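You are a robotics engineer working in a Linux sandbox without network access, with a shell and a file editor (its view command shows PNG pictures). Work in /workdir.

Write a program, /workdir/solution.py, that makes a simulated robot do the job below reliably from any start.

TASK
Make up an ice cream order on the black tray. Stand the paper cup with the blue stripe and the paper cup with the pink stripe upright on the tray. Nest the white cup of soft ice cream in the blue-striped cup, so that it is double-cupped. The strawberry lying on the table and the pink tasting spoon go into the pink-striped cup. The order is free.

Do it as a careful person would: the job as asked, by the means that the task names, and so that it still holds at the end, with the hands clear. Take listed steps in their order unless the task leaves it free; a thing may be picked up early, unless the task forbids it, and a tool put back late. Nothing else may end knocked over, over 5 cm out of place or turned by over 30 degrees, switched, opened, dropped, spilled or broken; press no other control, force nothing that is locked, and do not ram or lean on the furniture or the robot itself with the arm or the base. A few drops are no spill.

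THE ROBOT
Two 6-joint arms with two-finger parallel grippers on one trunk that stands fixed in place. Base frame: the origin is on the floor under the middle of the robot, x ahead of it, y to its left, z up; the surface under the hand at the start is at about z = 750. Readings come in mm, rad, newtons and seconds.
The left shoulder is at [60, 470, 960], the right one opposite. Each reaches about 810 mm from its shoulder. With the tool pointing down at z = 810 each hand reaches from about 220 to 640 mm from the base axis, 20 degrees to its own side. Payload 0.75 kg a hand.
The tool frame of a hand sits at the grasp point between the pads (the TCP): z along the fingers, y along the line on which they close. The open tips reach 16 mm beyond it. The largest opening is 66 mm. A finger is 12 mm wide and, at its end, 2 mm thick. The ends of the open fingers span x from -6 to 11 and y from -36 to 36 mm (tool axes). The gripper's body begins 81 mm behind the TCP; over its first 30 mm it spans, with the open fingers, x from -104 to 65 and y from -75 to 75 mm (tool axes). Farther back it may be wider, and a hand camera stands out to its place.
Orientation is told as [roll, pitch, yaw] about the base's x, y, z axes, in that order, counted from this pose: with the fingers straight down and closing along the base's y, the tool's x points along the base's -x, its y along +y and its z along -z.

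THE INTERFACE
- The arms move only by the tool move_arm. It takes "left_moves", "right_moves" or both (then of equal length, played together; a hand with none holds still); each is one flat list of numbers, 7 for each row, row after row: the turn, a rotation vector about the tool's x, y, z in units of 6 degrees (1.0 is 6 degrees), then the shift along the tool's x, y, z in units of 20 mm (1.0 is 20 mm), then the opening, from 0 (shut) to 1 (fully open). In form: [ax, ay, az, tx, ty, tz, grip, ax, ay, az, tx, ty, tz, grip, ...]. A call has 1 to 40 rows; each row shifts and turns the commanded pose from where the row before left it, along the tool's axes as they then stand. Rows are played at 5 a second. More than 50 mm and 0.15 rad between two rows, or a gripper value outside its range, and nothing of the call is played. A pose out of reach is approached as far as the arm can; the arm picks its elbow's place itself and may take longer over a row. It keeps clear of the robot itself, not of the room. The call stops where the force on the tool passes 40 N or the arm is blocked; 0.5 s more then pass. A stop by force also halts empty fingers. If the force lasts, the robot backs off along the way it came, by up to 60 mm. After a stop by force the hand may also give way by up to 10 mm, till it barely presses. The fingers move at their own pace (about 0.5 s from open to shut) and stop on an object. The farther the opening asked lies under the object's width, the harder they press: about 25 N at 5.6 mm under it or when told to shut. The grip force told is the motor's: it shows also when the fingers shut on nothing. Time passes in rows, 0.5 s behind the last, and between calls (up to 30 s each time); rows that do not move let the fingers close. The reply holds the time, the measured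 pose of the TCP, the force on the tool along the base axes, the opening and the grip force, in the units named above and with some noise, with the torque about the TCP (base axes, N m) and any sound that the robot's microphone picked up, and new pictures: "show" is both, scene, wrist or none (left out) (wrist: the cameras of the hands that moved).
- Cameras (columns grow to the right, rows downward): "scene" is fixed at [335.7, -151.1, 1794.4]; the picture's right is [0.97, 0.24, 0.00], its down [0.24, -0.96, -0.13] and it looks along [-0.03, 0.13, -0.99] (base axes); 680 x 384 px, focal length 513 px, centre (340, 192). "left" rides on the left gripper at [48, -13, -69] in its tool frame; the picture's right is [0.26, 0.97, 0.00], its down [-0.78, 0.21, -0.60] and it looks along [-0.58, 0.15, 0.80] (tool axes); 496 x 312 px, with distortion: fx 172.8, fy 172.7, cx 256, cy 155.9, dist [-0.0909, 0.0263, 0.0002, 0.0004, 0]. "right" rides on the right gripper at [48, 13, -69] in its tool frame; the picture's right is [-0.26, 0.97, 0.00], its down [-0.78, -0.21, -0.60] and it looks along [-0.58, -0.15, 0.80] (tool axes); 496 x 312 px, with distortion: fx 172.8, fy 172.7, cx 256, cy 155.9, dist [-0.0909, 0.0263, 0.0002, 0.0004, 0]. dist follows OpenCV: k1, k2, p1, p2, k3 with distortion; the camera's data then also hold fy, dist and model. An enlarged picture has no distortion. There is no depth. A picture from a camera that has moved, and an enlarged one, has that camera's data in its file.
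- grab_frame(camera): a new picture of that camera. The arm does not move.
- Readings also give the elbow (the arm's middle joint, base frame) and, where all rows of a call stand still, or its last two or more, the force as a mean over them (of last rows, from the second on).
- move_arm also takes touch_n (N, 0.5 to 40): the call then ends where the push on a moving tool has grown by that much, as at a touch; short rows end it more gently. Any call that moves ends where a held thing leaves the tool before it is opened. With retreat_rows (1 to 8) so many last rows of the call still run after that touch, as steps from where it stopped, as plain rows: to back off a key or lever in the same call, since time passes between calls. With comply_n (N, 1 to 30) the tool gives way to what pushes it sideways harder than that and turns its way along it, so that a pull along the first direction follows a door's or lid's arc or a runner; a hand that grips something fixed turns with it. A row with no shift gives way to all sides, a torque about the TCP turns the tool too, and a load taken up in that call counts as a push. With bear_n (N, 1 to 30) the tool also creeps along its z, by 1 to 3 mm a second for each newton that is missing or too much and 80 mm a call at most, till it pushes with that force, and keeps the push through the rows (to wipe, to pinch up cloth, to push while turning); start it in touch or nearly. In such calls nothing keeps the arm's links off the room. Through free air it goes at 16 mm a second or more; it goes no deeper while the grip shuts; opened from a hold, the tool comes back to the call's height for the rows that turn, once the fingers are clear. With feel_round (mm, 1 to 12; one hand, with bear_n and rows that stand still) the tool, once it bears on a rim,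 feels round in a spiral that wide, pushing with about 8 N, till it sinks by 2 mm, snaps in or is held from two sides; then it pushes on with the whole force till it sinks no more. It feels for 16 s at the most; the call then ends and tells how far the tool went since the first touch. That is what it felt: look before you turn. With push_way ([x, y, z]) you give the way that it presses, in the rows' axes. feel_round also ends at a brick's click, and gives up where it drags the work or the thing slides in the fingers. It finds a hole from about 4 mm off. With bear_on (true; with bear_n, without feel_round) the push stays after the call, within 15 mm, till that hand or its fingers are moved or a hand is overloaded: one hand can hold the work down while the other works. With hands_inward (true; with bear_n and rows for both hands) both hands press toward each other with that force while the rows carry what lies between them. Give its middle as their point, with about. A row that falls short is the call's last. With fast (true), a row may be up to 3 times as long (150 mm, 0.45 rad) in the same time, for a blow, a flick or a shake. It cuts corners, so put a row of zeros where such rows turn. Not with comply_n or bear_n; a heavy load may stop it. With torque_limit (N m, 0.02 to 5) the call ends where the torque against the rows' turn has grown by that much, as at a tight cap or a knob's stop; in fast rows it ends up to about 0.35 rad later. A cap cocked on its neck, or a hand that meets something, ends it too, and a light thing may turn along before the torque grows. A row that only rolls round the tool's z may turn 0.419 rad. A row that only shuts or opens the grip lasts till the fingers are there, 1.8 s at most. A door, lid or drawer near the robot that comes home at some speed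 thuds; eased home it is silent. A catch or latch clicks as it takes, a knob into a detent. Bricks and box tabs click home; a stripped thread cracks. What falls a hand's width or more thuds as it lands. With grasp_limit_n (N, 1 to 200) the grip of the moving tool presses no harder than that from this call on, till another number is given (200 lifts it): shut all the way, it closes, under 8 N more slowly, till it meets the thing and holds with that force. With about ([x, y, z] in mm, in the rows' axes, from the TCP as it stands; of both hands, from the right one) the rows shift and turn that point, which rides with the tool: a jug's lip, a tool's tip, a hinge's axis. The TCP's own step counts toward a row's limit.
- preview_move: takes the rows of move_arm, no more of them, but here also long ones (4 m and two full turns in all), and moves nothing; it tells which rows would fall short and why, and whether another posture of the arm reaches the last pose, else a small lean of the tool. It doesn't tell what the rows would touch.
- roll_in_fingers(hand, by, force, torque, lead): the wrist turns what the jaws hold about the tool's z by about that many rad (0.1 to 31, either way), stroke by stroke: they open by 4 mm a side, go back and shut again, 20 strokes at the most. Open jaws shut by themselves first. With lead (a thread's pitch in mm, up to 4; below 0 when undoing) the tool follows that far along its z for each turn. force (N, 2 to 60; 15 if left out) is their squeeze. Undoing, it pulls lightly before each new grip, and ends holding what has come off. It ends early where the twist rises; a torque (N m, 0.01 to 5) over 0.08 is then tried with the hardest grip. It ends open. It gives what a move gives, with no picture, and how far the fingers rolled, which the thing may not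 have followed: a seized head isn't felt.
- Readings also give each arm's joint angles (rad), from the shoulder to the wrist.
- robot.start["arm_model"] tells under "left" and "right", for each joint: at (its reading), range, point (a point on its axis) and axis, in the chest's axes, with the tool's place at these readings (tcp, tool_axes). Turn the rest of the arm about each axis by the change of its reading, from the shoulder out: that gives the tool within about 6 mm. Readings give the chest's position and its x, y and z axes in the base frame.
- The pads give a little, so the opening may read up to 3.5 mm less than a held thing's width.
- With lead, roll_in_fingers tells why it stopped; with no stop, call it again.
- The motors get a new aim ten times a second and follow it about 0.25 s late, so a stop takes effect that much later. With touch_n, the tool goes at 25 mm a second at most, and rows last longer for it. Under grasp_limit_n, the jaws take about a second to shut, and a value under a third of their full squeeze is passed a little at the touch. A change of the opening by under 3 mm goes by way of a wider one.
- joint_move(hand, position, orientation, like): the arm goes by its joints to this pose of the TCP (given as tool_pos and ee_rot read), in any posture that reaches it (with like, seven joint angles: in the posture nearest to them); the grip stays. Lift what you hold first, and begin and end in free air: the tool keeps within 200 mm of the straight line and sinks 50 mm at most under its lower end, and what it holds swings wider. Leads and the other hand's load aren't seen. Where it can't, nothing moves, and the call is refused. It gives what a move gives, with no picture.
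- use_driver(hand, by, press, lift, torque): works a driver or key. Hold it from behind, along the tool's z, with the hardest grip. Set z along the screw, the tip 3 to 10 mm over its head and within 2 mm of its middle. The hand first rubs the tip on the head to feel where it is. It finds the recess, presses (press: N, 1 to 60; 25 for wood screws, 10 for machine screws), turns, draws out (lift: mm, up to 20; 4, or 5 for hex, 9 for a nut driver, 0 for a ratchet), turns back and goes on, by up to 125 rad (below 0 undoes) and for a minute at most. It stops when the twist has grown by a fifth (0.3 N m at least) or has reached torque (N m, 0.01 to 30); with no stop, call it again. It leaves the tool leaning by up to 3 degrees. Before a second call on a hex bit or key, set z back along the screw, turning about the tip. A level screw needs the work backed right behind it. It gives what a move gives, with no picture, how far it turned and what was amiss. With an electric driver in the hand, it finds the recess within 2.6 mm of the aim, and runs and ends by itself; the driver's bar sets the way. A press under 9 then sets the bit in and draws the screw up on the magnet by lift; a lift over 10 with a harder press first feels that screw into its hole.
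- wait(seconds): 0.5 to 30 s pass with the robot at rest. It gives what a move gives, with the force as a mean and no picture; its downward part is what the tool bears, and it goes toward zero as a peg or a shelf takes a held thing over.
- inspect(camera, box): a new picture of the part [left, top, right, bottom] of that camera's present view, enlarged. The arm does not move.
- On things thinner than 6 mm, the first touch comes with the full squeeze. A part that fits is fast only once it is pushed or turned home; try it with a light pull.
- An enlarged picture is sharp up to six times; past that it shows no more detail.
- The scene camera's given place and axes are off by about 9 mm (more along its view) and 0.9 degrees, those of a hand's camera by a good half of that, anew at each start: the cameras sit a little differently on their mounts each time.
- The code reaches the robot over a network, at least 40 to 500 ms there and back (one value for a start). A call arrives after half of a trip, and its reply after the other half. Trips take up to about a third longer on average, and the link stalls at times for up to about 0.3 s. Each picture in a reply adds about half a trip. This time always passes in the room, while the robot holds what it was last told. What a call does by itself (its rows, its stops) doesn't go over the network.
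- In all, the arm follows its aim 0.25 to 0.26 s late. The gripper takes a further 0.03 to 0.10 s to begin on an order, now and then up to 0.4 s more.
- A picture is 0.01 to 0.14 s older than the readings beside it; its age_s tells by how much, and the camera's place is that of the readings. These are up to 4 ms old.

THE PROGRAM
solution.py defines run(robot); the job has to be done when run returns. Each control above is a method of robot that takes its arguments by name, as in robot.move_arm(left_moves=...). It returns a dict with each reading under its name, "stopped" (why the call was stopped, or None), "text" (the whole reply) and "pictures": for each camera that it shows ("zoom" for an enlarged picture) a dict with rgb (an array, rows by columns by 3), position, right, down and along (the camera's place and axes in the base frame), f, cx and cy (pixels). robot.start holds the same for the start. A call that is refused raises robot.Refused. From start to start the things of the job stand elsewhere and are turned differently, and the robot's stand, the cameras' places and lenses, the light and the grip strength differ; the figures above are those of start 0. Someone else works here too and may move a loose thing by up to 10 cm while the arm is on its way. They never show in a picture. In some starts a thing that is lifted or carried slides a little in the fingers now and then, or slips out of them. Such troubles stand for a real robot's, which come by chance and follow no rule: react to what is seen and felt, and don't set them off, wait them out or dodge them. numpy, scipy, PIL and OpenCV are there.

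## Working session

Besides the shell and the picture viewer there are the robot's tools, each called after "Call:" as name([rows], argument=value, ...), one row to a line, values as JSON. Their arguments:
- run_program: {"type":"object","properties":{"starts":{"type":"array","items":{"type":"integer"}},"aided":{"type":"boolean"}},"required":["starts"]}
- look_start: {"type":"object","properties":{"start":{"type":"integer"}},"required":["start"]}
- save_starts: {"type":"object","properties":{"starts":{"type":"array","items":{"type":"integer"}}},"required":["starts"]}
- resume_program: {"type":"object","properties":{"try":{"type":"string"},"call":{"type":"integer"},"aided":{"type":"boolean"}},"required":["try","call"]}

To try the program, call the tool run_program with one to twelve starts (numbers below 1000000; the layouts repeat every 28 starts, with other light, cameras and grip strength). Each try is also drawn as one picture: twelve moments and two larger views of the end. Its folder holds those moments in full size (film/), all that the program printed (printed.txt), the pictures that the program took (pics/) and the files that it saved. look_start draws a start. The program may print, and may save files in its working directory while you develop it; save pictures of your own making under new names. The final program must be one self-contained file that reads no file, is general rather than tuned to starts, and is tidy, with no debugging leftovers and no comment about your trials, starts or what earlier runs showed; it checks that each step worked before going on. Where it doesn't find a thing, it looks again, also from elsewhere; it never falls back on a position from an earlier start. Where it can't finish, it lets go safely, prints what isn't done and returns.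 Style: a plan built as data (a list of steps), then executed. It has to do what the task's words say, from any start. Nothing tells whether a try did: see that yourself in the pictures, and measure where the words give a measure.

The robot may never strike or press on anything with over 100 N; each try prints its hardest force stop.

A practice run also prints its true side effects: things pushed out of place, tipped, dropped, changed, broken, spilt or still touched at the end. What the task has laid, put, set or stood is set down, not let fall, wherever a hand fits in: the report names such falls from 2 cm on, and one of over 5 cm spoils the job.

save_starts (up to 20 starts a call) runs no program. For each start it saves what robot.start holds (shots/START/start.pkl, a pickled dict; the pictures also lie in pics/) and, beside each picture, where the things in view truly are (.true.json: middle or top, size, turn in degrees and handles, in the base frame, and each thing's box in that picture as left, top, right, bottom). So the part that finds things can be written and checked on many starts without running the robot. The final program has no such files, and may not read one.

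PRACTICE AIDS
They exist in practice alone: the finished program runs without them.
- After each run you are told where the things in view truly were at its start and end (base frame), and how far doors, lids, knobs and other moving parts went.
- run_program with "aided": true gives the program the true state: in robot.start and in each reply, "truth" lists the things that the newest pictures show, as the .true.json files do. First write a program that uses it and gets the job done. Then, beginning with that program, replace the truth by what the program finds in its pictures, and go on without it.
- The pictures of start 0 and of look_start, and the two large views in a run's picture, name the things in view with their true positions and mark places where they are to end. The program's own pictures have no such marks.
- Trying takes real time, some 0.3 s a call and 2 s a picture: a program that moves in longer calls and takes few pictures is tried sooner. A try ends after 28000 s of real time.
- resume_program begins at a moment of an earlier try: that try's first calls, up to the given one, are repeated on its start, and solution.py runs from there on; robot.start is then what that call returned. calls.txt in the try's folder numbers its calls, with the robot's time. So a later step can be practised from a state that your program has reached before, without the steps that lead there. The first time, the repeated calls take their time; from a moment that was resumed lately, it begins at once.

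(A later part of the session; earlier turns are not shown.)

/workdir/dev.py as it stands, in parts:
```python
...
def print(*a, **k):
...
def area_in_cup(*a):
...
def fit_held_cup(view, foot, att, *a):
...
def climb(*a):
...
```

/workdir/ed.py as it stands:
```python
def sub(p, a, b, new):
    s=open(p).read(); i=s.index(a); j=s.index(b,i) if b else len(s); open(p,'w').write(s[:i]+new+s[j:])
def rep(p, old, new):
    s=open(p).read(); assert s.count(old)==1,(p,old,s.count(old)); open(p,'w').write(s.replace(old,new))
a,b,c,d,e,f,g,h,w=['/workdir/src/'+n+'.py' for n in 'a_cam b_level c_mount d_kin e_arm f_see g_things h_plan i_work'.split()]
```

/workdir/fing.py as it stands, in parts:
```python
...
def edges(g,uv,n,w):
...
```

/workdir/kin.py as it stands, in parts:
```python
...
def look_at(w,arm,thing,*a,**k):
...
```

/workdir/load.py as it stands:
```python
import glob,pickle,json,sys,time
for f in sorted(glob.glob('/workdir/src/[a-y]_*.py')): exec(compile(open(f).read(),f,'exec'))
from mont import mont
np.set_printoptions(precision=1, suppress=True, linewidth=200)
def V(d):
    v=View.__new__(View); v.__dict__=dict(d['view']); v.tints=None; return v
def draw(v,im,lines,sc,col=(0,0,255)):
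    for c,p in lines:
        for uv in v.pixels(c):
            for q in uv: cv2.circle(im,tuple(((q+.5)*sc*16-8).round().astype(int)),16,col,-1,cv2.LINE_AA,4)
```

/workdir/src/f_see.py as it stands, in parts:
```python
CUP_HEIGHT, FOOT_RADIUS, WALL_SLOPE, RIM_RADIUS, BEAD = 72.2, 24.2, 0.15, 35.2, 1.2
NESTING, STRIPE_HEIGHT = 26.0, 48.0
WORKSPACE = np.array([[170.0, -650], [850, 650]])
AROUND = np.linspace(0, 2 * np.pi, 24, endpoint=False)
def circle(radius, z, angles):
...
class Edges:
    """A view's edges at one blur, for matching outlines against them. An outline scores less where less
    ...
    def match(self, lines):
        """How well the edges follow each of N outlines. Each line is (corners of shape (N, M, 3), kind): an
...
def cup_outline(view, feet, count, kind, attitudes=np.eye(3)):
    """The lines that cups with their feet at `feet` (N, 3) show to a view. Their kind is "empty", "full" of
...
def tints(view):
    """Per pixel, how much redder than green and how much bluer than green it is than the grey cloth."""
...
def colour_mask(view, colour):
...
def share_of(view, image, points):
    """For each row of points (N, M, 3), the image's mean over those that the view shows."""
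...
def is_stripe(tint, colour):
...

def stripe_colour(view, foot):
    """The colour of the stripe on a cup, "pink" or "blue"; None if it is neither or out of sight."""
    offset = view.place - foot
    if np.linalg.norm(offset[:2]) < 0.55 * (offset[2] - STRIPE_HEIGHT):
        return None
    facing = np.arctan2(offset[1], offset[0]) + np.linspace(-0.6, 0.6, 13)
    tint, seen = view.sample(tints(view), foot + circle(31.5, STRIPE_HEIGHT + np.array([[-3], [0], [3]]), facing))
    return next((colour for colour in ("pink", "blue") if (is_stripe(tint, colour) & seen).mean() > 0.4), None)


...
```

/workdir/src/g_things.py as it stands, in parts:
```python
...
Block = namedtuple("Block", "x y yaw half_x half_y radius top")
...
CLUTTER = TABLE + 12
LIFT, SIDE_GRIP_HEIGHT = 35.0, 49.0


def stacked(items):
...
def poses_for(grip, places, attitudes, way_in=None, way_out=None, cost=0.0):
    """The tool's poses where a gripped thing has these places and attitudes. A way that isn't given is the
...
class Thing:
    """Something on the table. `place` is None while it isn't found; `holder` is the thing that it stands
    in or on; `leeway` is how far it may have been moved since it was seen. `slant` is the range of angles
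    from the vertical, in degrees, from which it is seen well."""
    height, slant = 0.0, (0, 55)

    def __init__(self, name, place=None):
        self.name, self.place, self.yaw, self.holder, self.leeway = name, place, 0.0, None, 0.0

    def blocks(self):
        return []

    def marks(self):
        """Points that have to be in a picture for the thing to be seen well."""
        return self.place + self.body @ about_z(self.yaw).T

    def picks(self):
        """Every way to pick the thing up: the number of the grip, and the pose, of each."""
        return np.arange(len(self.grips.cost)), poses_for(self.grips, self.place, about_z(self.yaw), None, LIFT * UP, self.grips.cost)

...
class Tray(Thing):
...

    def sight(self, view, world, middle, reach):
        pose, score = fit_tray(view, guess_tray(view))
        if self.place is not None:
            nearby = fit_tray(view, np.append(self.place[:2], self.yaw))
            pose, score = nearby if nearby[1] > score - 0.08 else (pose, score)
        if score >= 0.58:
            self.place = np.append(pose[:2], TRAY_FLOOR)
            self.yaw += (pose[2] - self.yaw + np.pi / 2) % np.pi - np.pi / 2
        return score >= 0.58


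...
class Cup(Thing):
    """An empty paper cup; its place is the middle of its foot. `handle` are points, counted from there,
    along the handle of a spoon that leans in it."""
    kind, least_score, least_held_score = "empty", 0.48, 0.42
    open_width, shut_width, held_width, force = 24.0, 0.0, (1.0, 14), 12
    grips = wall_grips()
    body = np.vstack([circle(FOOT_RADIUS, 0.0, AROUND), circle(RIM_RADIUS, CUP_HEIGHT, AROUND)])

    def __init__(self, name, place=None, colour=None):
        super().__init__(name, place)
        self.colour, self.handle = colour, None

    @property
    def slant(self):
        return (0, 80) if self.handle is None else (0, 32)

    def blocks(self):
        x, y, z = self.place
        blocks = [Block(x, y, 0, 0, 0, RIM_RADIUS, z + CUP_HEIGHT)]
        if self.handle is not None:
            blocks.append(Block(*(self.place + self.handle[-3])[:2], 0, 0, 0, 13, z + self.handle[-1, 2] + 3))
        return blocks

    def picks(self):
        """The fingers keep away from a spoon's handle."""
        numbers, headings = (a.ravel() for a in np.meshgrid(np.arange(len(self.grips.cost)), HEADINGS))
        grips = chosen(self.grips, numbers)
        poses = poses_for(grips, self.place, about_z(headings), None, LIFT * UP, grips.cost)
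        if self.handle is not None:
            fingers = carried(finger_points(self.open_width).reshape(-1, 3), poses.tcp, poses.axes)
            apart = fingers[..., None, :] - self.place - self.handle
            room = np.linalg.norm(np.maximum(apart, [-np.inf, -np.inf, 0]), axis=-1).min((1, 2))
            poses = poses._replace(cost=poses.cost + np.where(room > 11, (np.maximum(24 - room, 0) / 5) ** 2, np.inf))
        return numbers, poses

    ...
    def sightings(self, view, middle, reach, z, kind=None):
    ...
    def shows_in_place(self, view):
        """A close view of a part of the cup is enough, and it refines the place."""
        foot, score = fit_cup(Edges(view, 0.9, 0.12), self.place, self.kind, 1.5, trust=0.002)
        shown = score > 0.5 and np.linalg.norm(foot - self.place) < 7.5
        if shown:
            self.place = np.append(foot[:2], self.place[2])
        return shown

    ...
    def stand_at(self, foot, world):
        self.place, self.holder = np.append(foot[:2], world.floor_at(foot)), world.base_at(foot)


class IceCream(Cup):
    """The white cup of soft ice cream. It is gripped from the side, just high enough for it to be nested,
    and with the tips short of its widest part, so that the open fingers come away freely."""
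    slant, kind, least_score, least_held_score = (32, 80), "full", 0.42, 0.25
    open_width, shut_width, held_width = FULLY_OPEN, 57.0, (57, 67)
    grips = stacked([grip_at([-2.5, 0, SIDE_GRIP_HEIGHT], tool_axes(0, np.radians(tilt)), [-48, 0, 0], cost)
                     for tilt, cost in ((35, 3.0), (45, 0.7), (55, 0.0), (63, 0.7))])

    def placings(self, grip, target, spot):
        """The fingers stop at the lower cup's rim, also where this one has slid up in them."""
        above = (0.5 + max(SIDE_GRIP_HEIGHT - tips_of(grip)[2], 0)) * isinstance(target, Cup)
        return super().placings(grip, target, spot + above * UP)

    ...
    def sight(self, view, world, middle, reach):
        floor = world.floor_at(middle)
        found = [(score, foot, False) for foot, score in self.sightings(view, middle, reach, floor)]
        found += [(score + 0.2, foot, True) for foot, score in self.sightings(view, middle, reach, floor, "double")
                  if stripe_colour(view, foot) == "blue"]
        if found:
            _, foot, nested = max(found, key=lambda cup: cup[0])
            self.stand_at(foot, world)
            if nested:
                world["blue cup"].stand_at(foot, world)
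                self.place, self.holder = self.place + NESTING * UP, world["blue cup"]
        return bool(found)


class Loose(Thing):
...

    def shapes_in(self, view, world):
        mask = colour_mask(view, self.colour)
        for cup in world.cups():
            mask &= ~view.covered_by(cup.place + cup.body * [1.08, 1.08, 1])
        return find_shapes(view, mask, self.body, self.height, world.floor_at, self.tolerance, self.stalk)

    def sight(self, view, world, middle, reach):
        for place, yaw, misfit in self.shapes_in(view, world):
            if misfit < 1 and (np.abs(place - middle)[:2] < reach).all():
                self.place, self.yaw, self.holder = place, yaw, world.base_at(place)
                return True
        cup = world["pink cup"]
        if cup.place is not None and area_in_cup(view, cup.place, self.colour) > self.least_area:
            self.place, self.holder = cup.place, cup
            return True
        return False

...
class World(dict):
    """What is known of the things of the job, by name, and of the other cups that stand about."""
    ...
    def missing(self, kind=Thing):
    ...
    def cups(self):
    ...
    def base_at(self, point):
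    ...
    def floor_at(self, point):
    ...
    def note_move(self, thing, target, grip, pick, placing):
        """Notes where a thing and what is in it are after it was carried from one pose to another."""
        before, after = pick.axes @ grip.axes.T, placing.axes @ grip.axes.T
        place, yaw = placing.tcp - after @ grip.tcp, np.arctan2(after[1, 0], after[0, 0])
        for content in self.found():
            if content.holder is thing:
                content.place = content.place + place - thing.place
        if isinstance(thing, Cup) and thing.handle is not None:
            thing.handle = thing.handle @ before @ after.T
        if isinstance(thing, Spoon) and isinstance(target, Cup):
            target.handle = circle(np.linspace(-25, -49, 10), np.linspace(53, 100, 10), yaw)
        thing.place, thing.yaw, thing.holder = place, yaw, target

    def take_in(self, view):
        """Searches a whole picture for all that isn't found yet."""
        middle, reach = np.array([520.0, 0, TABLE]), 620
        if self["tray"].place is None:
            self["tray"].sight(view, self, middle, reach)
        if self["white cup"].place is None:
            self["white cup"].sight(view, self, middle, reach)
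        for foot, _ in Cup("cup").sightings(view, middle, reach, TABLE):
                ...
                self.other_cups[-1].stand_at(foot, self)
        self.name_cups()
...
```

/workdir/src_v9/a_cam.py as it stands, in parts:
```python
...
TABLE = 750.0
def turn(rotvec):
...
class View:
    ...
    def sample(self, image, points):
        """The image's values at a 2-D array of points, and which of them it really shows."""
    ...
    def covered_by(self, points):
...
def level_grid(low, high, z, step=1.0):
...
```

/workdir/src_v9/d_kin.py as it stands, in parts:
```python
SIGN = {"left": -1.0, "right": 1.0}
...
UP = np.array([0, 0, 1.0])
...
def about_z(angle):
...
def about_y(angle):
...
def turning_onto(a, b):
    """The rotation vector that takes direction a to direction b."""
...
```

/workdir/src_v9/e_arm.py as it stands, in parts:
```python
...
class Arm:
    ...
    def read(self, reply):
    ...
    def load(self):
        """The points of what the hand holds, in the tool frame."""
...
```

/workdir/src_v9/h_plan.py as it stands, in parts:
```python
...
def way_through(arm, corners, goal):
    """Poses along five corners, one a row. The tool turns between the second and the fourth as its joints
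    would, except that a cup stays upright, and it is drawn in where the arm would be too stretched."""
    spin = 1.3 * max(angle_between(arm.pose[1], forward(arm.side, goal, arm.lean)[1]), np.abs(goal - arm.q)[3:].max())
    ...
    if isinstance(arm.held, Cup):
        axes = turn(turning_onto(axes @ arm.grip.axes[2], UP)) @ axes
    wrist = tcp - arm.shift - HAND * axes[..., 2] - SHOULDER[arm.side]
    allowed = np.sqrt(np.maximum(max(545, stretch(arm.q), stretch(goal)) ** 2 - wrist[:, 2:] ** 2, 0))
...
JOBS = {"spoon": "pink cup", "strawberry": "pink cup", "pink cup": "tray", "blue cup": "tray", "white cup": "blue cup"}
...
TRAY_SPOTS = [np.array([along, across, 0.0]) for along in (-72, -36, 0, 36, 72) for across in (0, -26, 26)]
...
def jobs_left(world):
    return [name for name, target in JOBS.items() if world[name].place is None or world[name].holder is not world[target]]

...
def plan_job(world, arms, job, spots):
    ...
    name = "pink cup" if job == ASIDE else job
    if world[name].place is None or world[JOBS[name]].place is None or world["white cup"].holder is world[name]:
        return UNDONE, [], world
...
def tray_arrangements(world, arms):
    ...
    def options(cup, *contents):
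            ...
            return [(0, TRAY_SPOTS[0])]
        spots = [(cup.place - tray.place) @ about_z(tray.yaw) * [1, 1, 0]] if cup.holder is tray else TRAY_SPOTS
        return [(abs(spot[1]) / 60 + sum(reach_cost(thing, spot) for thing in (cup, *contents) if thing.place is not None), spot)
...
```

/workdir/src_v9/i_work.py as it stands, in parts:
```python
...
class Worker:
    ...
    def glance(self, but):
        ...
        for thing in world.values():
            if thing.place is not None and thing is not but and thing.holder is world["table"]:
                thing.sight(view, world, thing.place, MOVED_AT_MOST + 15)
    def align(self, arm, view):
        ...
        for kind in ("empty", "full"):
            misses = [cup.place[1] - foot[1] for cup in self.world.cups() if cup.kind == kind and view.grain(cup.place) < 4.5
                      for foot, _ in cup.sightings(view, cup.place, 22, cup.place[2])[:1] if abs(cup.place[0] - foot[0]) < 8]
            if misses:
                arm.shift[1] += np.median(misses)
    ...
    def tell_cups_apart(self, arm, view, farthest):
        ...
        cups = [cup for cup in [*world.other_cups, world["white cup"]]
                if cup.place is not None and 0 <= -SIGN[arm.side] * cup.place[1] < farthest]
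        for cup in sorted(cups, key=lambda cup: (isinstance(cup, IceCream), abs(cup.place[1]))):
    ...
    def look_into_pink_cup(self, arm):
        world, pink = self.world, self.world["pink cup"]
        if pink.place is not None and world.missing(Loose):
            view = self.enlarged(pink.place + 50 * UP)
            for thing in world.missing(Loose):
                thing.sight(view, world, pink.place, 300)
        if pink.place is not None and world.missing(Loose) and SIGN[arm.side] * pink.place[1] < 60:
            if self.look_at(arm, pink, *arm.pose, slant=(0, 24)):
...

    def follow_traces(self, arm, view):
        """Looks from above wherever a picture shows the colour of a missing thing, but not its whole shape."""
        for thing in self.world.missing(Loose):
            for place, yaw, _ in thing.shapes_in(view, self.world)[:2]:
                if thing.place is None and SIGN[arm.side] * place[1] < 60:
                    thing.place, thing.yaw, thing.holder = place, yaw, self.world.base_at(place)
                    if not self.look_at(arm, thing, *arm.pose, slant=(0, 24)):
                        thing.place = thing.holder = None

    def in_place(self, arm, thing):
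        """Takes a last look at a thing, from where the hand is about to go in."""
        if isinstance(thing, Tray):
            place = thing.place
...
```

```bash
cd /workdir; python3 - <<'P'
from ed import *
rep(f,"NESTING, STRIPE_HEIGHT = 26.0, 48.0\n","NESTING, STRIPE_HEIGHT, LYING = 26.0, 48.0, 1.425\n")
rep(f,'''def stripe_colour(view, foot):''','''def find_fallen_cups(view, middle, reach, z, colour):
    """Cups that lie on their sides at height z within `reach` of `middle`, with a stripe of that colour or,
    without one, full of ice cream: (foot, yaw, score) triples, the best first."""
    grain = np.linalg.norm(np.append(middle, z + 40) - view.place) / view.matrix[0, 0]
    coarse, fine = Edges(view, np.clip(2.2 / grain, 0.9, 2.5)), Edges(view, 0.9)
    coloured = np.float32(is_stripe(tints(view), colour)) if colour else fine.cream
    rings = [(31.5, STRIPE_HEIGHT)] if colour else [(22.0, 80.0), (12.0, 92.0)]

    def posed(x):
        attitudes = about_z(x[:, 2]) @ about_y(LYING)
        return np.insert(x[:, :2] - rings[0][1] * attitudes[:, :2, 2], 2, z + FOOT_RADIUS, 1), attitudes

    def score(x, edges=fine, count=40):
        feet, attitudes = posed(x)
        lines, middles = cup_outline(view, feet, count, "empty" if colour else "full", attitudes), (feet + 30 * attitudes[..., 2])[:, None]
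        inside = [(middles + share * (corners - middles), "plain") for corners, _ in lines[1:] for share in (0.75, 0.4)]
        offset = (view.place - feet)[:, None] @ attitudes
        marks = np.hstack([circle(*ring, np.arctan2(offset[..., 1], offset[..., 0]) + np.linspace(-1, 1, 9)) for ring in rings])
        shown = share_of(view, coloured, feet[:, None] + marks @ np.swapaxes(attitudes, 1, 2))
        return (edges.match(lines) + 0.6 * edges.match(inside) + 0.25) * np.minimum(shown / 0.7, 1)

    grid = level_grid(np.maximum(middle - reach, WORKSPACE[0]), np.minimum(middle + reach, WORKSPACE[1]), z + 45, 4.0)
    values, seen = view.sample(coloured, grid)
    amount = cv2.GaussianBlur(values * (seen & (view.grain(grid) < 4.5)), (0, 0), 3)
    peaks = np.argwhere((amount == ndimage.maximum_filter(amount, 11)) & (amount > 0.08))
    around = np.stack(np.meshgrid(*[np.arange(-16, 17, 4.0)] * 2, np.radians(np.arange(0, 360, 8))), -1).reshape(-1, 3)
    found = []
    for peak in sorted(map(tuple, peaks), key=lambda peak: -amount[peak])[:6]:
        starts = around + grid[peak] * [1, 1, 0]
        x, best = max((climb(score, start, [1.2, 1.2, 0.03], 2) for start in starts[np.argsort(score(starts, coarse, 20))[-3:]]),
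                      key=lambda fit: fit[1])
        found.append((posed(x[None])[0][0], x[2], best))
    return sorted(found, key=lambda cup: -cup[2])


def stripe_colour(view, foot):''')

rep(g,'''    from the vertical, in degrees, from which it is seen well."""
    height, slant = 0.0, (0, 55)

    def __init__(self, name, place=None):
        self.name, self.place, self.yaw, self.holder, self.leeway = name, place, 0.0, None, 0.0
''','''    from the vertical, in degrees, from which it is seen well. Only a cup that has fallen over has a `pitch`."""
    height, slant = 0.0, (0, 55)

    def __init__(self, name, place=None):
        self.name, self.place, self.yaw, self.pitch, self.holder, self.leeway = name, place, 0.0, 0.0, None, 0.0

    @property
    def attitude(self):
        return about_z(self.yaw) @ about_y(self.pitch)
''')
rep(g,"return self.place + self.body @ about_z(self.yaw).T","return self.place + self.body @ self.attitude.T")
rep(g,"poses_for(self.grips, self.place, about_z(self.yaw), None,","poses_for(self.grips, self.place, self.attitude, None,")
rep(g,'''    kind, least_score, least_held_score = "empty", 0.48, 0.42
''','''    kind, least_score, least_held_score, least_trace, side_slant = "empty", 0.48, 0.42, 0.5, (0, 80)
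    tiers = [(RIM_RADIUS, CUP_HEIGHT)]
''')
sub(g,'''        return (0, 80) if self.handle is None else (0, 32)''','''        if self.handle is not None:
            blocks.append''','''        return (0, 32) if self.pitch or self.handle is not None else self.side_slant

    def blocks(self):
        x, y, z = self.place
        if self.pitch:
            half = self.tiers[-1][1] / 2
            x, y, z = self.place + half * self.attitude[:, 2]
            return [Block(x, y, self.yaw, half - 25, 10, 27, z + RIM_RADIUS + 5)]
        blocks = [Block(x, y, 0, 0, 0, radius, z + top) for radius, top in self.tiers]
''')
rep(g,'''        """The fingers keep away from a spoon's handle."""''','''        """The fingers close about level, and keep away from a spoon's handle."""''')
rep(g,'''        poses = poses_for(grips, self.place, about_z(headings), None, LIFT * UP, grips.cost)
''','''        poses = poses_for(grips, self.place, self.attitude @ about_z(headings), None, LIFT * UP, grips.cost)
        if self.pitch:
            slope = np.abs(poses.axes[:, 2, 1])
            poses = poses._replace(cost=poses.cost + np.where(slope < 0.55, 8 * slope ** 2, np.inf))
''')
rep(g,"self.kind, 1.5, trust=0.002)","self.kind, 1.5, 0.002, self.attitude)")
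rep(g,'''    def sight(self, view, world, middle, reach):
        if world["white cup"].holder is self:
            return world["white cup"].sight(view, world, middle, reach)
''','''    def traces_in(self, view, world):
        """Where it may lie on its side."""
        return [cup for cup in find_fallen_cups(view, *WHOLE_TABLE, TABLE, self.colour) if cup[2] > self.least_trace]

    def sight_fallen(self, view, world, middle, reach):
        """It counts as lying only where no upright cup fits about as well."""
        floor = world.floor_at(middle)
        for foot, yaw, score in find_fallen_cups(view, middle[:2], reach + CUP_HEIGHT, floor, self.colour)[:1]:
            attitude = about_z(yaw) @ about_y(LYING)
            mouth = foot + CUP_HEIGHT * attitude[:, 2]
            rivals = [other for kind in (self.kind, "double") for _, other in self.sightings(view, mouth, 45, floor, kind)]
            if score > 0.1 + max(rivals, default=0.42):
                self.place, attitude, _ = fit_held_cup(view, foot, attitude, SIDE_GRIP_HEIGHT * UP, self.kind)
                self.yaw, self.pitch = np.arctan2(*attitude[1::-1, 2]), np.arccos(attitude[2, 2])
                return True
        return False

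    def sight(self, view, world, middle, reach):
        return bool(self.pitch) and self.sight_fallen(view, world, middle, reach) or self.sight_upright(view, world, middle, reach)

    def sight_upright(self, view, world, middle, reach):
        if world["white cup"].holder is self:
            return world["white cup"].sight(view, world, middle, reach)
''')
rep(g,"self.place, self.holder = np.append(foot[:2], world.floor_at(foot)), world.base_at(foot)","self.place, self.pitch, self.holder = np.append(foot[:2], world.floor_at(foot)), 0.0, world.base_at(foot)")
rep(g,'''    slant, kind, least_score, least_held_score = (32, 80), "full", 0.42, 0.25
''','''    kind, least_score, least_held_score, least_trace, side_slant = "full", 0.42, 0.25, 0.35, (32, 80)
    tiers = [(RIM_RADIUS, 82.0), (22.0, 108.0)]
    body = np.vstack([Cup.body, circle(12.0, 100.0, AROUND[::4])])
''')
sub(g,'''    def blocks(self):
        x, y, z = self.place
        return [Block(x, y, 0, 0, 0, RIM_RADIUS, z + 82)''','''        floor = world.floor_at(middle)
        found = [(score''','''    def sight_upright(self, view, world, middle, reach):
''')
rep(g,'''    def shapes_in(self, view, world):
        mask = colour_mask(view, self.colour)
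        for cup in world.cups():
            mask &= ~view.covered_by(cup.place + cup.body * [1.08, 1.08, 1])''','''    def traces_in(self, view, world):
        mask = colour_mask(view, self.colour)
        for cup in world.cups():
            mask &= ~view.covered_by(cup.place + cup.body * [1.08, 1.08, 1] @ cup.attitude.T)''')
rep(g,"in self.shapes_in(view, world):","in self.traces_in(view, world):")
rep(g,"if cup.place is not None and area_in_cup(","if cup.stands and area_in_cup(")
rep(g,'''    def blocks(self):
        return []

    def marks(self):
        """Points''','''    @property
    def stands(self):
        return self.place is not None and not self.pitch

    def blocks(self):
        return []

    def marks(self):
        """Points''')
rep(g,"thing.place, thing.yaw, thing.holder = place, yaw, target","thing.place, thing.yaw, thing.pitch, thing.holder = place, yaw, 0.0, target")
rep(g,"        middle, reach = np.array([520.0, 0, TABLE]), 620\n","        middle, reach = np.append(WHOLE_TABLE[0], TABLE), WHOLE_TABLE[1]\n")
rep(g,"LIFT, SIDE_GRIP_HEIGHT = 35.0, 49.0\n","LIFT, SIDE_GRIP_HEIGHT = 35.0, 49.0\nWHOLE_TABLE = np.array([520.0, 0]), 620\n")

rep(h,'''    would, except that a cup stays upright, and it is drawn in where the arm would be too stretched."""''','''    would, except that a cup stays or comes upright, and it is drawn in where the arm would be too stretched."""''')
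rep(h,'''        axes = turn(turning_onto(axes @ arm.grip.axes[2], UP)) @ axes
''','''        upward = axes @ arm.grip.axes[2]
        axes = turn(turning_onto(upward, UP) * (1 if upward[0, 2] > 0.7 else share)) @ axes
''')
rep(h,"if world[name].place is None or world[name].holder is not world[target]]","if not world[name].stands or world[name].holder is not world[target]]")
rep(h,"if world[name].place is None or world[JOBS[name]].place is None or","if world[name].place is None or not world[JOBS[name]].stands or")
rep(h,"if cup.holder is tray else TRAY_SPOTS","if cup.stands and cup.holder is tray else TRAY_SPOTS")

rep(w,'if thing.place is not None and thing is not but and thing.holder is world["table"]:','if thing.stands and thing is not but and thing.holder is world["table"]:')
rep(w,"for cup in self.world.cups() if cup.kind == kind and view.grain(cup.place) < 4.5\n","for cup in self.world.cups()\n                      if cup.stands and cup.kind == kind and view.grain(cup.place) < 4.5\n")
rep(w,"                if cup.place is not None and 0 <= -SIGN","                if cup.stands and 0 <= -SIGN")
rep(w,"        if pink.place is not None and world.missing(Loose):\n","        if pink.stands and world.missing(Loose):\n")
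rep(w,"        if pink.place is not None and world.missing(Loose) and SIGN","        if pink.stands and world.missing(Loose) and SIGN")
sub(w,"    def follow_traces(","    def in_place(",'''    def follow_traces(self, arm, view):
        """Looks from above wherever a picture shows the colour of a missing thing, but not its whole shape,
        and wherever a missing cup seems to lie on its side."""
        for thing in [*self.world.missing(Cup), *self.world.missing(Loose)]:
            for place, yaw, _ in thing.traces_in(view, self.world)[:2]:
                if thing.place is None and SIGN[arm.side] * place[1] < 60:
                    thing.place, thing.yaw, thing.holder = place, yaw, self.world.base_at(place)
                    thing.pitch = LYING * isinstance(thing, Cup)
                    if not self.look_at(arm, thing, *arm.pose, slant=(0, 24)):
                        thing.place, thing.pitch, thing.holder = None, 0.0, None

''')
P
./mk.sh; sed -n '/^class Cup/,/^class Loose/p' src/g_things.py | head -150; grep -n "shapes_in" -r src dev.py kin.py; cat kin.py | head -70
```

```text
1933 lines
class Cup(Thing):
    """An empty paper cup; its place is the middle of its foot. `handle` are points, counted from there,
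    along the handle of a spoon that leans in it."""
    kind, least_score, least_held_score, least_trace, side_slant = "empty", 0.48, 0.42, 0.5, (0, 80)
    tiers = [(RIM_RADIUS, CUP_HEIGHT)]
    open_width, shut_width, held_width, force = 24.0, 0.0, (1.0, 14), 12
    grips = wall_grips()
    body = np.vstack([circle(FOOT_RADIUS, 0.0, AROUND), circle(RIM_RADIUS, CUP_HEIGHT, AROUND)])

    def __init__(self, name, place=None, colour=None):
        super().__init__(name, place)
        self.colour, self.handle = colour, None

    @property
    def slant(self):
        return (0, 32) if self.pitch or self.handle is not None else self.side_slant

    def blocks(self):
        x, y, z = self.place
        if self.pitch:
            half = self.tiers[-1][1] / 2
            x, y, z = self.place + half * self.attitude[:, 2]
            return [Block(x, y, self.yaw, half - 25, 10, 27, z + RIM_RADIUS + 5)]
        blocks = [Block(x, y, 0, 0, 0, radius, z + top) for radius, top in self.tiers]
        if self.handle is not None:
            blocks.append(Block(*(self.place + self.handle[-3])[:2], 0, 0, 0, 13, z + self.handle[-1, 2] + 3))
        return blocks

    def picks(self):
        """The fingers close about level, and keep away from a spoon's handle."""
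        numbers, headings = (a.ravel() for a in np.meshgrid(np.arange(len(self.grips.cost)), HEADINGS))
        grips = chosen(self.grips, numbers)
        poses = poses_for(grips, self.place, self.attitude @ about_z(headings), None, LIFT * UP, grips.cost)
        if self.pitch:
            slope = np.abs(poses.axes[:, 2, 1])
            poses = poses._replace(cost=poses.cost + np.where(slope < 0.55, 8 * slope ** 2, np.inf))
        if self.handle is not None:
            fingers = carried(finger_points(self.open_width).reshape(-1, 3), poses.tcp, poses.axes)
            apart = fingers[..., None, :] - self.place - self.handle
            room = np.linalg.norm(np.maximum(apart, [-np.inf, -np.inf, 0]), axis=-1).min((1, 2))
            poses = poses._replace(cost=poses.cost + np.where(room > 11, (np.maximum(24 - room, 0) / 5) ** 2, np.inf))
        return numbers, poses

    def seen_in(self, arm):
        """How the hand camera shows the cup to sit in the fingers; None if it doesn't show it there."""
        view, (tcp, axes), grip = arm.snapshot(), arm.pose, arm.grip
        attitude = axes @ grip.axes.T
        foot = tcp - attitude @ grip.tcp
        new_foot, new_attitude, score = fit_held_cup(view, foot, attitude, tips_of(grip), self.kind)
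        if score < self.least_held_score:
            return None
        shift = (new_foot - foot) @ attitude
        if np.hypot(*shift[:2]) < 5 and abs(shift[2]) < 2.5 and angle_between(attitude, new_attitude) < 0.1:
            return grip
        return grip._replace(axes=new_attitude.T @ axes, tcp=(tcp - new_foot) @ new_attitude)

    def grip_now(self, arm):
        """A cup may hang in fingers that don't squeeze it."""
        return (self.seen_in(arm) if arm.opening > self.held_width[0] else None) or super().grip_now(arm)

    def sightings(self, view, middle, reach, z, kind=None):
        return [cup for cup in find_cups(view, middle[:2], reach, z, kind or self.kind) if cup[1] > self.least_score]

    def shows_in_place(self, view):
        """A close view of a part of the cup is enough, and it refines the place."""
        foot, score = fit_cup(Edges(view, 0.9, 0.12), self.place, self.kind, 1.5, 0.002, self.attitude)
        shown = score > 0.5 and np.linalg.norm(foot - self.place) < 7.5
        if shown:
            self.place = np.append(foot[:2], self.place[2])
        return shown

    def traces_in(self, view, world):
        """Where it may lie on its side."""
        return [cup for cup in find_fallen_cups(view, *WHOLE_TABLE, TABLE, self.colour) if cup[2] > self.least_trace]

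    def sight_fallen(self, view, world, middle, reach):
        """It counts as lying only where no upright cup fits about as well."""
        floor = world.floor_at(middle)
        for foot, yaw, score in find_fallen_cups(view, middle[:2], reach + CUP_HEIGHT, floor, self.colour)[:1]:
            attitude = about_z(yaw) @ about_y(LYING)
            mouth = foot + CUP_HEIGHT * attitude[:, 2]
            rivals = [other for kind in (self.kind, "double") for _, other in self.sightings(view, mouth, 45, floor, kind)]
            if score > 0.1 + max(rivals, default=0.42):
                self.place, attitude, _ = fit_held_cup(view, foot, attitude, SIDE_GRIP_HEIGHT * UP, self.kind)
                self.yaw, self.pitch = np.arctan2(*attitude[1::-1, 2]), np.arccos(attitude[2, 2])
                return True
        return False

    def sight(self, view, world, middle, reach):
        return bool(self.pitch) and self.sight_fallen(view, world, middle, reach) or self.sight_upright(view, world, middle, reach)

    def sight_upright(self, view, world, middle, reach):
        if world["white cup"].holder is self:
            return world["white cup"].sight(view, world, middle, reach)
        others = [cup.place for cup in world.cups() if cup is not self]
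        for within in sorted({min(reach, 20), reach}):
            for foot, _ in self.sightings(view, middle, within, world.floor_at(middle)):
                colour = stripe_colour(view, foot) or self.colour
                if all(np.linalg.norm((foot - other)[:2]) > 55 for other in others) and self.colour in (None, colour):
                    self.stand_at(foot, world)
                    self.colour = colour
                    if world["spoon"].holder is self:
                        self.note_handle(view)
                    return True
        return False

    def note_handle(self, view):
        """The spoon may swing round whenever the cup is moved or something is put into it."""
        handle = fit_handle(view, self.place)
        self.handle = self.handle if handle is None else handle

    def stand_at(self, foot, world):
        self.place, self.pitch, self.holder = np.append(foot[:2], world.floor_at(foot)), 0.0, world.base_at(foot)


class IceCream(Cup):
    """The white cup of soft ice cream. It is gripped from the side, just high enough for it to be nested,
    and with the tips short of its widest part, so that the open fingers come away freely."""
    kind, least_score, least_held_score, least_trace, side_slant = "full", 0.42, 0.25, 0.35, (32, 80)
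    tiers = [(RIM_RADIUS, 82.0), (22.0, 108.0)]
    body = np.vstack([Cup.body, circle(12.0, 100.0, AROUND[::4])])
    open_width, shut_width, held_width = FULLY_OPEN, 57.0, (57, 67)
    grips = stacked([grip_at([-2.5, 0, SIDE_GRIP_HEIGHT], tool_axes(0, np.radians(tilt)), [-48, 0, 0], cost)
                     for tilt, cost in ((35, 3.0), (45, 0.7), (55, 0.0), (63, 0.7))])

    def placings(self, grip, target, spot):
        """The fingers stop at the lower cup's rim, also where this one has slid up in them."""
        above = (0.5 + max(SIDE_GRIP_HEIGHT - tips_of(grip)[2], 0)) * isinstance(target, Cup)
        return super().placings(grip, target, spot + above * UP)

    def release(self, arm, target):
        """The open fingers have little room between this cup's cone and a lower cup's rim. They draw back a
        little way, rising off that rim; if the cup comes along, they sink and draw back more level."""
        super().release(arm, target)
        tcp, axes = arm.pose
        attitude, kind = axes @ arm.grip.axes.T, "double" if isinstance(target, Cup) else "full"
        foot = np.append((tcp - attitude @ arm.grip.tcp)[:2], target.place[2])
        slid_down = tips_of(arm.grip)[2] - SIDE_GRIP_HEIGHT
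        for sink, rise in ((slid_down * (slid_down > 2), 7), (9, 3), (5, 3)):
            start = arm.pose[0] - sink * UP
            if sink:
                arm.line(start, axes, 5)
            arm.line(start + attitude @ [-14, 0, rise], axes, 5)
            edges = Edges(arm.snapshot(), 1.2, 0.3)
            stayed, came_along = (climb(lambda feet: edges.match(cup_outline(edges.view, feet, 40, kind)), guess, [1.2] * 3, 2)
                                  for guess in (foot, foot + (arm.pose[0] - start) * [1, 1, 0]))
            if stayed[1] > came_along[1] - 0.05:
                return
            foot = came_along[0]
        raise Trouble(f"the {self.name} hangs in the open {arm.side} hand")
# kinematic dry runs of whole jobs: kin.py first last [srcdir]
import pickle,glob,sys,json,time,numpy as np
np.set_printoptions(precision=2,suppress=True,linewidth=200)
SRC=sys.argv[3] if len(sys.argv)>3 else 'src'
exec('\n'.join(open(f).read() for f in sorted(glob.glob(SRC+'/[a-y]_*.py'))))
class R: start=pickle.load(open('shots/0/start.pkl','rb'))
N={'blue cup':'blue striped paper cup','pink cup':'pink striped paper cup','white cup':'small white ice cream cup','strawberry':'strawberry','tray':'serving tray','spoon':'tasting spoon'}
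def layout(k):
    T=[]
    for f in glob.glob(f'shots/{k}/pics/*.true.json'): T+=json.load(open(f))['things']
    out={}
    for n,t in N.items():
        c=[x for x in T if x['name']==t]
        if n=='spoon': c.sort(key=lambda x:x['centre'][0])
        out[n]=(np.array(c[0]['centre'],float),np.radians(c[0]['yaw']))
    return out
EV=[]; S=dict(rows=0)
def follow(arm,path,learn=True):
    S['rows']+=len(path); arm.read_q=path[-1]-arm.offsets
    if arm.held and isinstance(arm.held,Cup): S['high']=max(S.get('high',0),(forward(arm.side,path)[0][:,2]-(arm.grip.tcp[2])-TABLE).max())
Arm.follow=follow
Arm.settle=lambda *a:None
def jump(arm,tcp,axes): arm.read_q=arm.joints(tcp,axes); arm.command=(tcp,axes)
Arm.jump=jump
def fingers(arm,width,*a,**k): arm.width=width; arm.opening=max(width,S['w'] if k.get('grasp_limit_n') else 0)
Arm.fingers=fingers; Arm.open_to=fingers
def pinch(arm,*a,**k): arm.opening=8
Arm.pinch_up=pinch
Arm.holds=lambda arm:True
def _look(*a): S['looks']=S.get('looks',0)+1
Arm.look=_look
def sight(thing,*a):
    if S['move']==thing.name and thing.holder is S['W']['table'] and S['rng'].random()<0.5:
        for _ in range(20):
            p=thing.place+circle(S['rng'].uniform(30,100),0,S['rng'].uniform(0,7))
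            if p[0]>225 and clearance((p+circle(55 if thing.name=='spoon' else 38,0.,AROUND))[None]*[1,1,0]+TABLE*UP,S['W'].blocks([thing]))>3:
                old=thing.place; thing.place=p; S['move']=None
                for c in S['W'].values():
                    if c.holder is thing: c.place=c.place+p-old
                break
    return True
for c in (Tray,Cup,IceCream,Loose,Spoon): c.sight=sight; c.shows_in_place=lambda *a:True
IceCream.release=lambda t,arm,target:arm.open_to(66)
Worker.scene=lambda w:None
Worker.glance=lambda w,but:None
def survey(w):
    w.take_turn(None); w.world=S['W']
    for arm in w.arms.values():
        w.take_turn(arm); w.travel(arm,*mirrored(arm.side,OVERLOOKS[0]))
        for cup in (w.world['pink cup'],w.world['blue cup']):
            if 0<=-SIGN[arm.side]*cup.place[1]<480: w.look_at(arm,cup,*arm.pose,slant=(40,56))
Worker.survey=survey
_la=Worker.look_at
def look_at(w,arm,thing,*a,**k):
    r=_la(w,arm,thing,*a,**k)
    if not r: EV.append(f'no view of {thing.name} in {thing.holder.name} held {arm.held and arm.held.name}')
    return r
Worker.look_at=look_at
_co=Worker.carry_out
def carry_out(w,step):
    S['w']={'white cup':61,'strawberry':32,'spoon':8}.get(step.thing,2); S['steps']+=1; return _co(w,step)
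Worker.carry_out=carry_out
import builtins
def print(*a): EV.append(' '.join(map(str,a)))
def setup(seed):
    rng=np.random.default_rng(seed); L=layout(seed%28); w=World()
    S.clear(); S.update(rng=rng,W=w,rows=0,steps=0,move=rng.choice(['spoon','strawberry','pink cup','blue cup','white cup',None,None,None]))
    for n,(c,yaw) in L.items():
        t=w[n]; c=c+np.append(rng.normal(0,3,2),0)
        if n=='tray': t.place=np.append(c[:2],TRAY_FLOOR); t.yaw=yaw+np.pi/2
```

```bash
cd /workdir; cat > fs.py <<'P'
from load import *
def trial(v,name,c,rng):
    w=World(); cup=w[name]; cup.place=np.append(c[:2]+rng.normal(0,15,2),774); cup.pitch=LYING
    return cup,cup.sight_fallen(v,w,cup.place,115)
rng=np.random.default_rng(0)
if sys.argv[1]=='pos':
    for d in pickle.load(open('fset.pkl','rb')):
        v=V(d); t=d['t']; c=np.array(t['centre']); name='white cup' if 'white' in t['name'] else 'pink cup'
        sl=np.degrees(np.arccos((v.place-c)[2]/np.linalg.norm(v.place-c)))
        if d['kind']=='scene':
            tr=World()[name].traces_in(v,None); print(d['name'],'traces',[(np.round(x[0][:2]-c[:2]),round(float(x[2]),2)) for x in tr]); continue
        if sl>45: continue
        cup,ok=trial(v,name,c,rng)
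        print(d['name'],name,f'slant {sl:.0f}',ok,*((cup.place+cup.attitude[:,2]*(54 if 'white' in name else 35.5)-c,f'pitch {np.degrees(cup.pitch):.0f} vs {t["tilt"]} yaw {np.degrees(cup.yaw):.0f}') if ok else ()))
else:
    n=Counter()
    for p in sorted(glob.glob('runs/056_*/views.pkl')+glob.glob('runs/058_*/views.pkl')+glob.glob('runs/03[56]_*/views.pkl')):
        for d in pickle.load(open(p,'rb')):
            if any(k in d['name'] for k in ('snap','zoom','scene')) or d.get('held') or any('cup' in t['name'] and t['tilt']>20 for t in d['truth']): continue
            v=V(d)
            for name,nm in (('white cup','white'),('pink cup','pink s'),('blue cup','blue s')):
                for t in [t for t in d['truth'] if nm in t['name'] and 'cup' in t['name']]:
                    c=np.array(t['centre']); dist=np.linalg.norm(v.place-c); sl=np.degrees(np.arccos((v.place-c)[2]/dist))
                    if dist<420 and sl<45:
                        cup,ok=trial(v,name,c,rng); n[name]+=1
                        if ok: print('FALSE',p,d['name'],name,round(sl),round(dist),c,v.sample(v.usable,(c+circle(35,30.,AROUND))[None])[1].mean())
    print(n)
P
(OMP_NUM_THREADS=1 python3 fs.py pos > a.txt 2>&1 & OMP_NUM_THREADS=1 timeout 500 python3 fs.py neg > b.txt 2>&1; wait); cat a.txt b.txt
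```

```text
300 12 c52 scene traces [(array([ 29., -50.]), 0.7)]
300 21 c74 right white cup slant 22 True [ 3.2 -3.3 -2.8] pitch 79 vs 82 yaw 118
300 30 c104 left white cup slant 44 True [ 2.8 -6.7 -0.6] pitch 78 vs 82 yaw 118
300 53 c192 right white cup slant 23 True [ 1.7 -3.4 -2.5] pitch 82 vs 82 yaw 118
301 11 c49 scene traces [(array([ -5., 123.]), 0.41)]
301 46 c158 right white cup slant 35 True [-7.7  7.9 -0.6] pitch 82 vs 82 yaw 92
301 47 c160 right white cup slant 38 False
301 61 c199 right white cup slant 31 True [-6.3 22.  -0.6] pitch 84 vs 82 yaw 92
301 71 c222 right white cup slant 35 True [-7.7  9.1 -0.7] pitch 82 vs 82 yaw 93
303 12 c57 scene traces [(array([ 25., -54.]), 0.73)]
303 19 c73 right white cup slant 34 True [ 3.4 -1.8 -2.5] pitch 74 vs 82 yaw 115
303 62 c205 right white cup slant 34 True [ 3.2 -2.6 -3. ] pitch 77 vs 82 yaw 115
305 10 c49 scene traces [(array([ 28., -47.]), 0.82)]
305 10 c49 scene traces [(array([26., 29.]), 0.64)]
305 13 c55 right white cup slant 39 True [ 1.6  5.4 -2.4] pitch 76 vs 82 yaw 122
305 14 c58 left pink cup slant 41 True [ 1.4 -3.2  0.7] pitch 82 vs 82 yaw -132
305 17 c65 right white cup slant 12 True [-1.6  6.4 -2.9] pitch 76 vs 82 yaw 119
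305 18 c68 left pink cup slant 26 True [ 3.4 -3.3  0.4] pitch 82 vs 82 yaw -131
305 24 c81 right white cup slant 35 True [ 3.8  0.6 -2.1] pitch 76 vs 82 yaw 121
305 24 c81 right pink cup slant 36 True [ 4.5  6.1 -0.7] pitch 82 vs 82 yaw -130
305 30 c95 right white cup slant 36 True [ 1.1  6.2 -2.7] pitch 77 vs 82 yaw 122
306 12 c51 scene traces [(array([ 26., -46.]), 0.74)]
306 16 c59 right white cup slant 44 True [ 7.2  6.2 -2.3] pitch 75 vs 82 yaw 117
306 19 c67 right white cup slant 12 True [ 6.2  6.3 -4.6] pitch 80 vs 82 yaw 112
306 21 c73 right white cup slant 40 True [10.4  0.9 -3.6] pitch 76 vs 82 yaw 113
306 37 c120 right white cup slant 13 True [ 6.1  6.7 -4.1] pitch 80 vs 82 yaw 113
306 78 c259 right white cup slant 26 False
306 84 c277 right white cup slant 41 True [ 8.1  9.7 -2.1] pitch 79 vs 82 yaw 114
311 59 c169 scene traces [(array([ 36., -37.]), 0.52)]
311 63 c177 right white cup slant 6 True [ 4.4  8.4 -6.3] pitch 83 vs 82 yaw 126
311 68 c191 right white cup slant 37 True [5.3 8.2 0.1] pitch 78 vs 82 yaw 122
FALSE runs/056_start311/views.pkl 47 c139 right white cup 43 189 [ 236. -359.  804.] 0.9166666666666666
FALSE runs/056_start400291/views.pkl 47 c143 right white cup 44 194 [ 236. -359.  804.] 0.9166666666666666
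Counter({'pink cup': 147, 'blue cup': 107, 'white cup': 70})
```

```bash
cd /workdir; python3 - <<'P'
from ed import *
sub(g,"            attitude = about_z(yaw) @ about_y(LYING)\n","        return False\n\n    def sight(self, view, world, middle, reach):\n        return bool",'''            mouth = foot + circle(CUP_HEIGHT, 0, yaw)
            rivals = [other for kind in (self.kind, "double") for _, other in self.sightings(view, mouth, 70, floor, kind)]
            if score > 0.1 + max(rivals, default=0.42):
                self.place, self.yaw = foot, yaw
                return True
''')
# pitch becomes a plain flag
s=open(g).read()
for a_,b_ in [("Only a cup that has fallen over has a `pitch`.","Only a cup can have `fallen` on its side."),
 ("self.name, self.place, self.yaw, self.pitch, self.holder, self.leeway = name, place, 0.0, 0.0, None, 0.0","self.name, self.place, self.yaw, self.fallen, self.holder, self.leeway = name, place, 0.0, False, None, 0.0"),
 ("about_y(self.pitch)","about_y(LYING * self.fallen)"),("bool(self.pitch)","self.fallen"),
 ("self.place, self.pitch, self.holder = np.append(foot[:2], world.floor_at(foot)), 0.0,","self.place, self.fallen, self.holder = np.append(foot[:2], world.floor_at(foot)), False,"),
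 ("thing.pitch, thing.holder = place, yaw, 0.0, target","thing.fallen, thing.holder = place, yaw, False, target"),("self.pitch","self.fallen")]:
    assert a_ in s,a_; s=s.replace(a_,b_)
open(g,'w').write(s)
rep(w,"thing.pitch = LYING * isinstance(thing, Cup)","thing.fallen = isinstance(thing, Cup)")
rep(w,"thing.place, thing.pitch, thing.holder = None, 0.0, None","thing.place, thing.fallen, thing.holder = None, False, None")
P
grep -n pitch src/*; sed -i 's/cup.pitch=LYING/cup.fallen=True/; s/pitch {np.degrees(cup.pitch):.0f} vs {t\["tilt"\]} //' fs.py; (OMP_NUM_THREADS=1 python3 fs.py pos > a.txt 2>&1 & OMP_NUM_THREADS=1 timeout 500 python3 fs.py neg > b.txt 2>&1; wait); grep -c True a.txt; grep False a.txt; cat b.txt; sed -n '70,200p' kin.py
```

```text
22
301 47 c160 right white cup slant 38 False
306 78 c259 right white cup slant 26 False
Counter({'pink cup': 147, 'blue cup': 107, 'white cup': 70})
        if n=='tray': t.place=np.append(c[:2],TRAY_FLOOR); t.yaw=yaw+np.pi/2
    for n,(c,yaw) in L.items():
        t=w[n]; c=c+np.append(rng.normal(0,3,2),0)
        if n!='tray': t.place=np.append(c[:2],TABLE+t.height); t.yaw=yaw; t.holder=w['table']
    return w
_init=Arm.__init__
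def init(arm,robot,side):
    _init(arm,robot,side); arm.shift=np.append(S['rng'].normal(0,4,2),0)
Arm.__init__=init
if __name__=='__main__':
  for seed in (range(int(sys.argv[1]),int(sys.argv[2])) if ',' not in sys.argv[1] else map(int,sys.argv[1].strip(',').split(','))):
    EV.clear(); w=setup(seed); t=time.time()
    try: run(R)
    except Exception as e: EV.append('CRASH '+repr(e))
    short=list(dict.fromkeys(EV))
    builtins.print(seed,'OK ' if not jobs_left(w) else 'FAIL',f"{time.time()-t:.0f}s rows {S['rows']} looks {S.get('looks')} steps {S['steps']} high {S.get('high',0):.0f}",' | '.join(short)[:420],flush=True)
```

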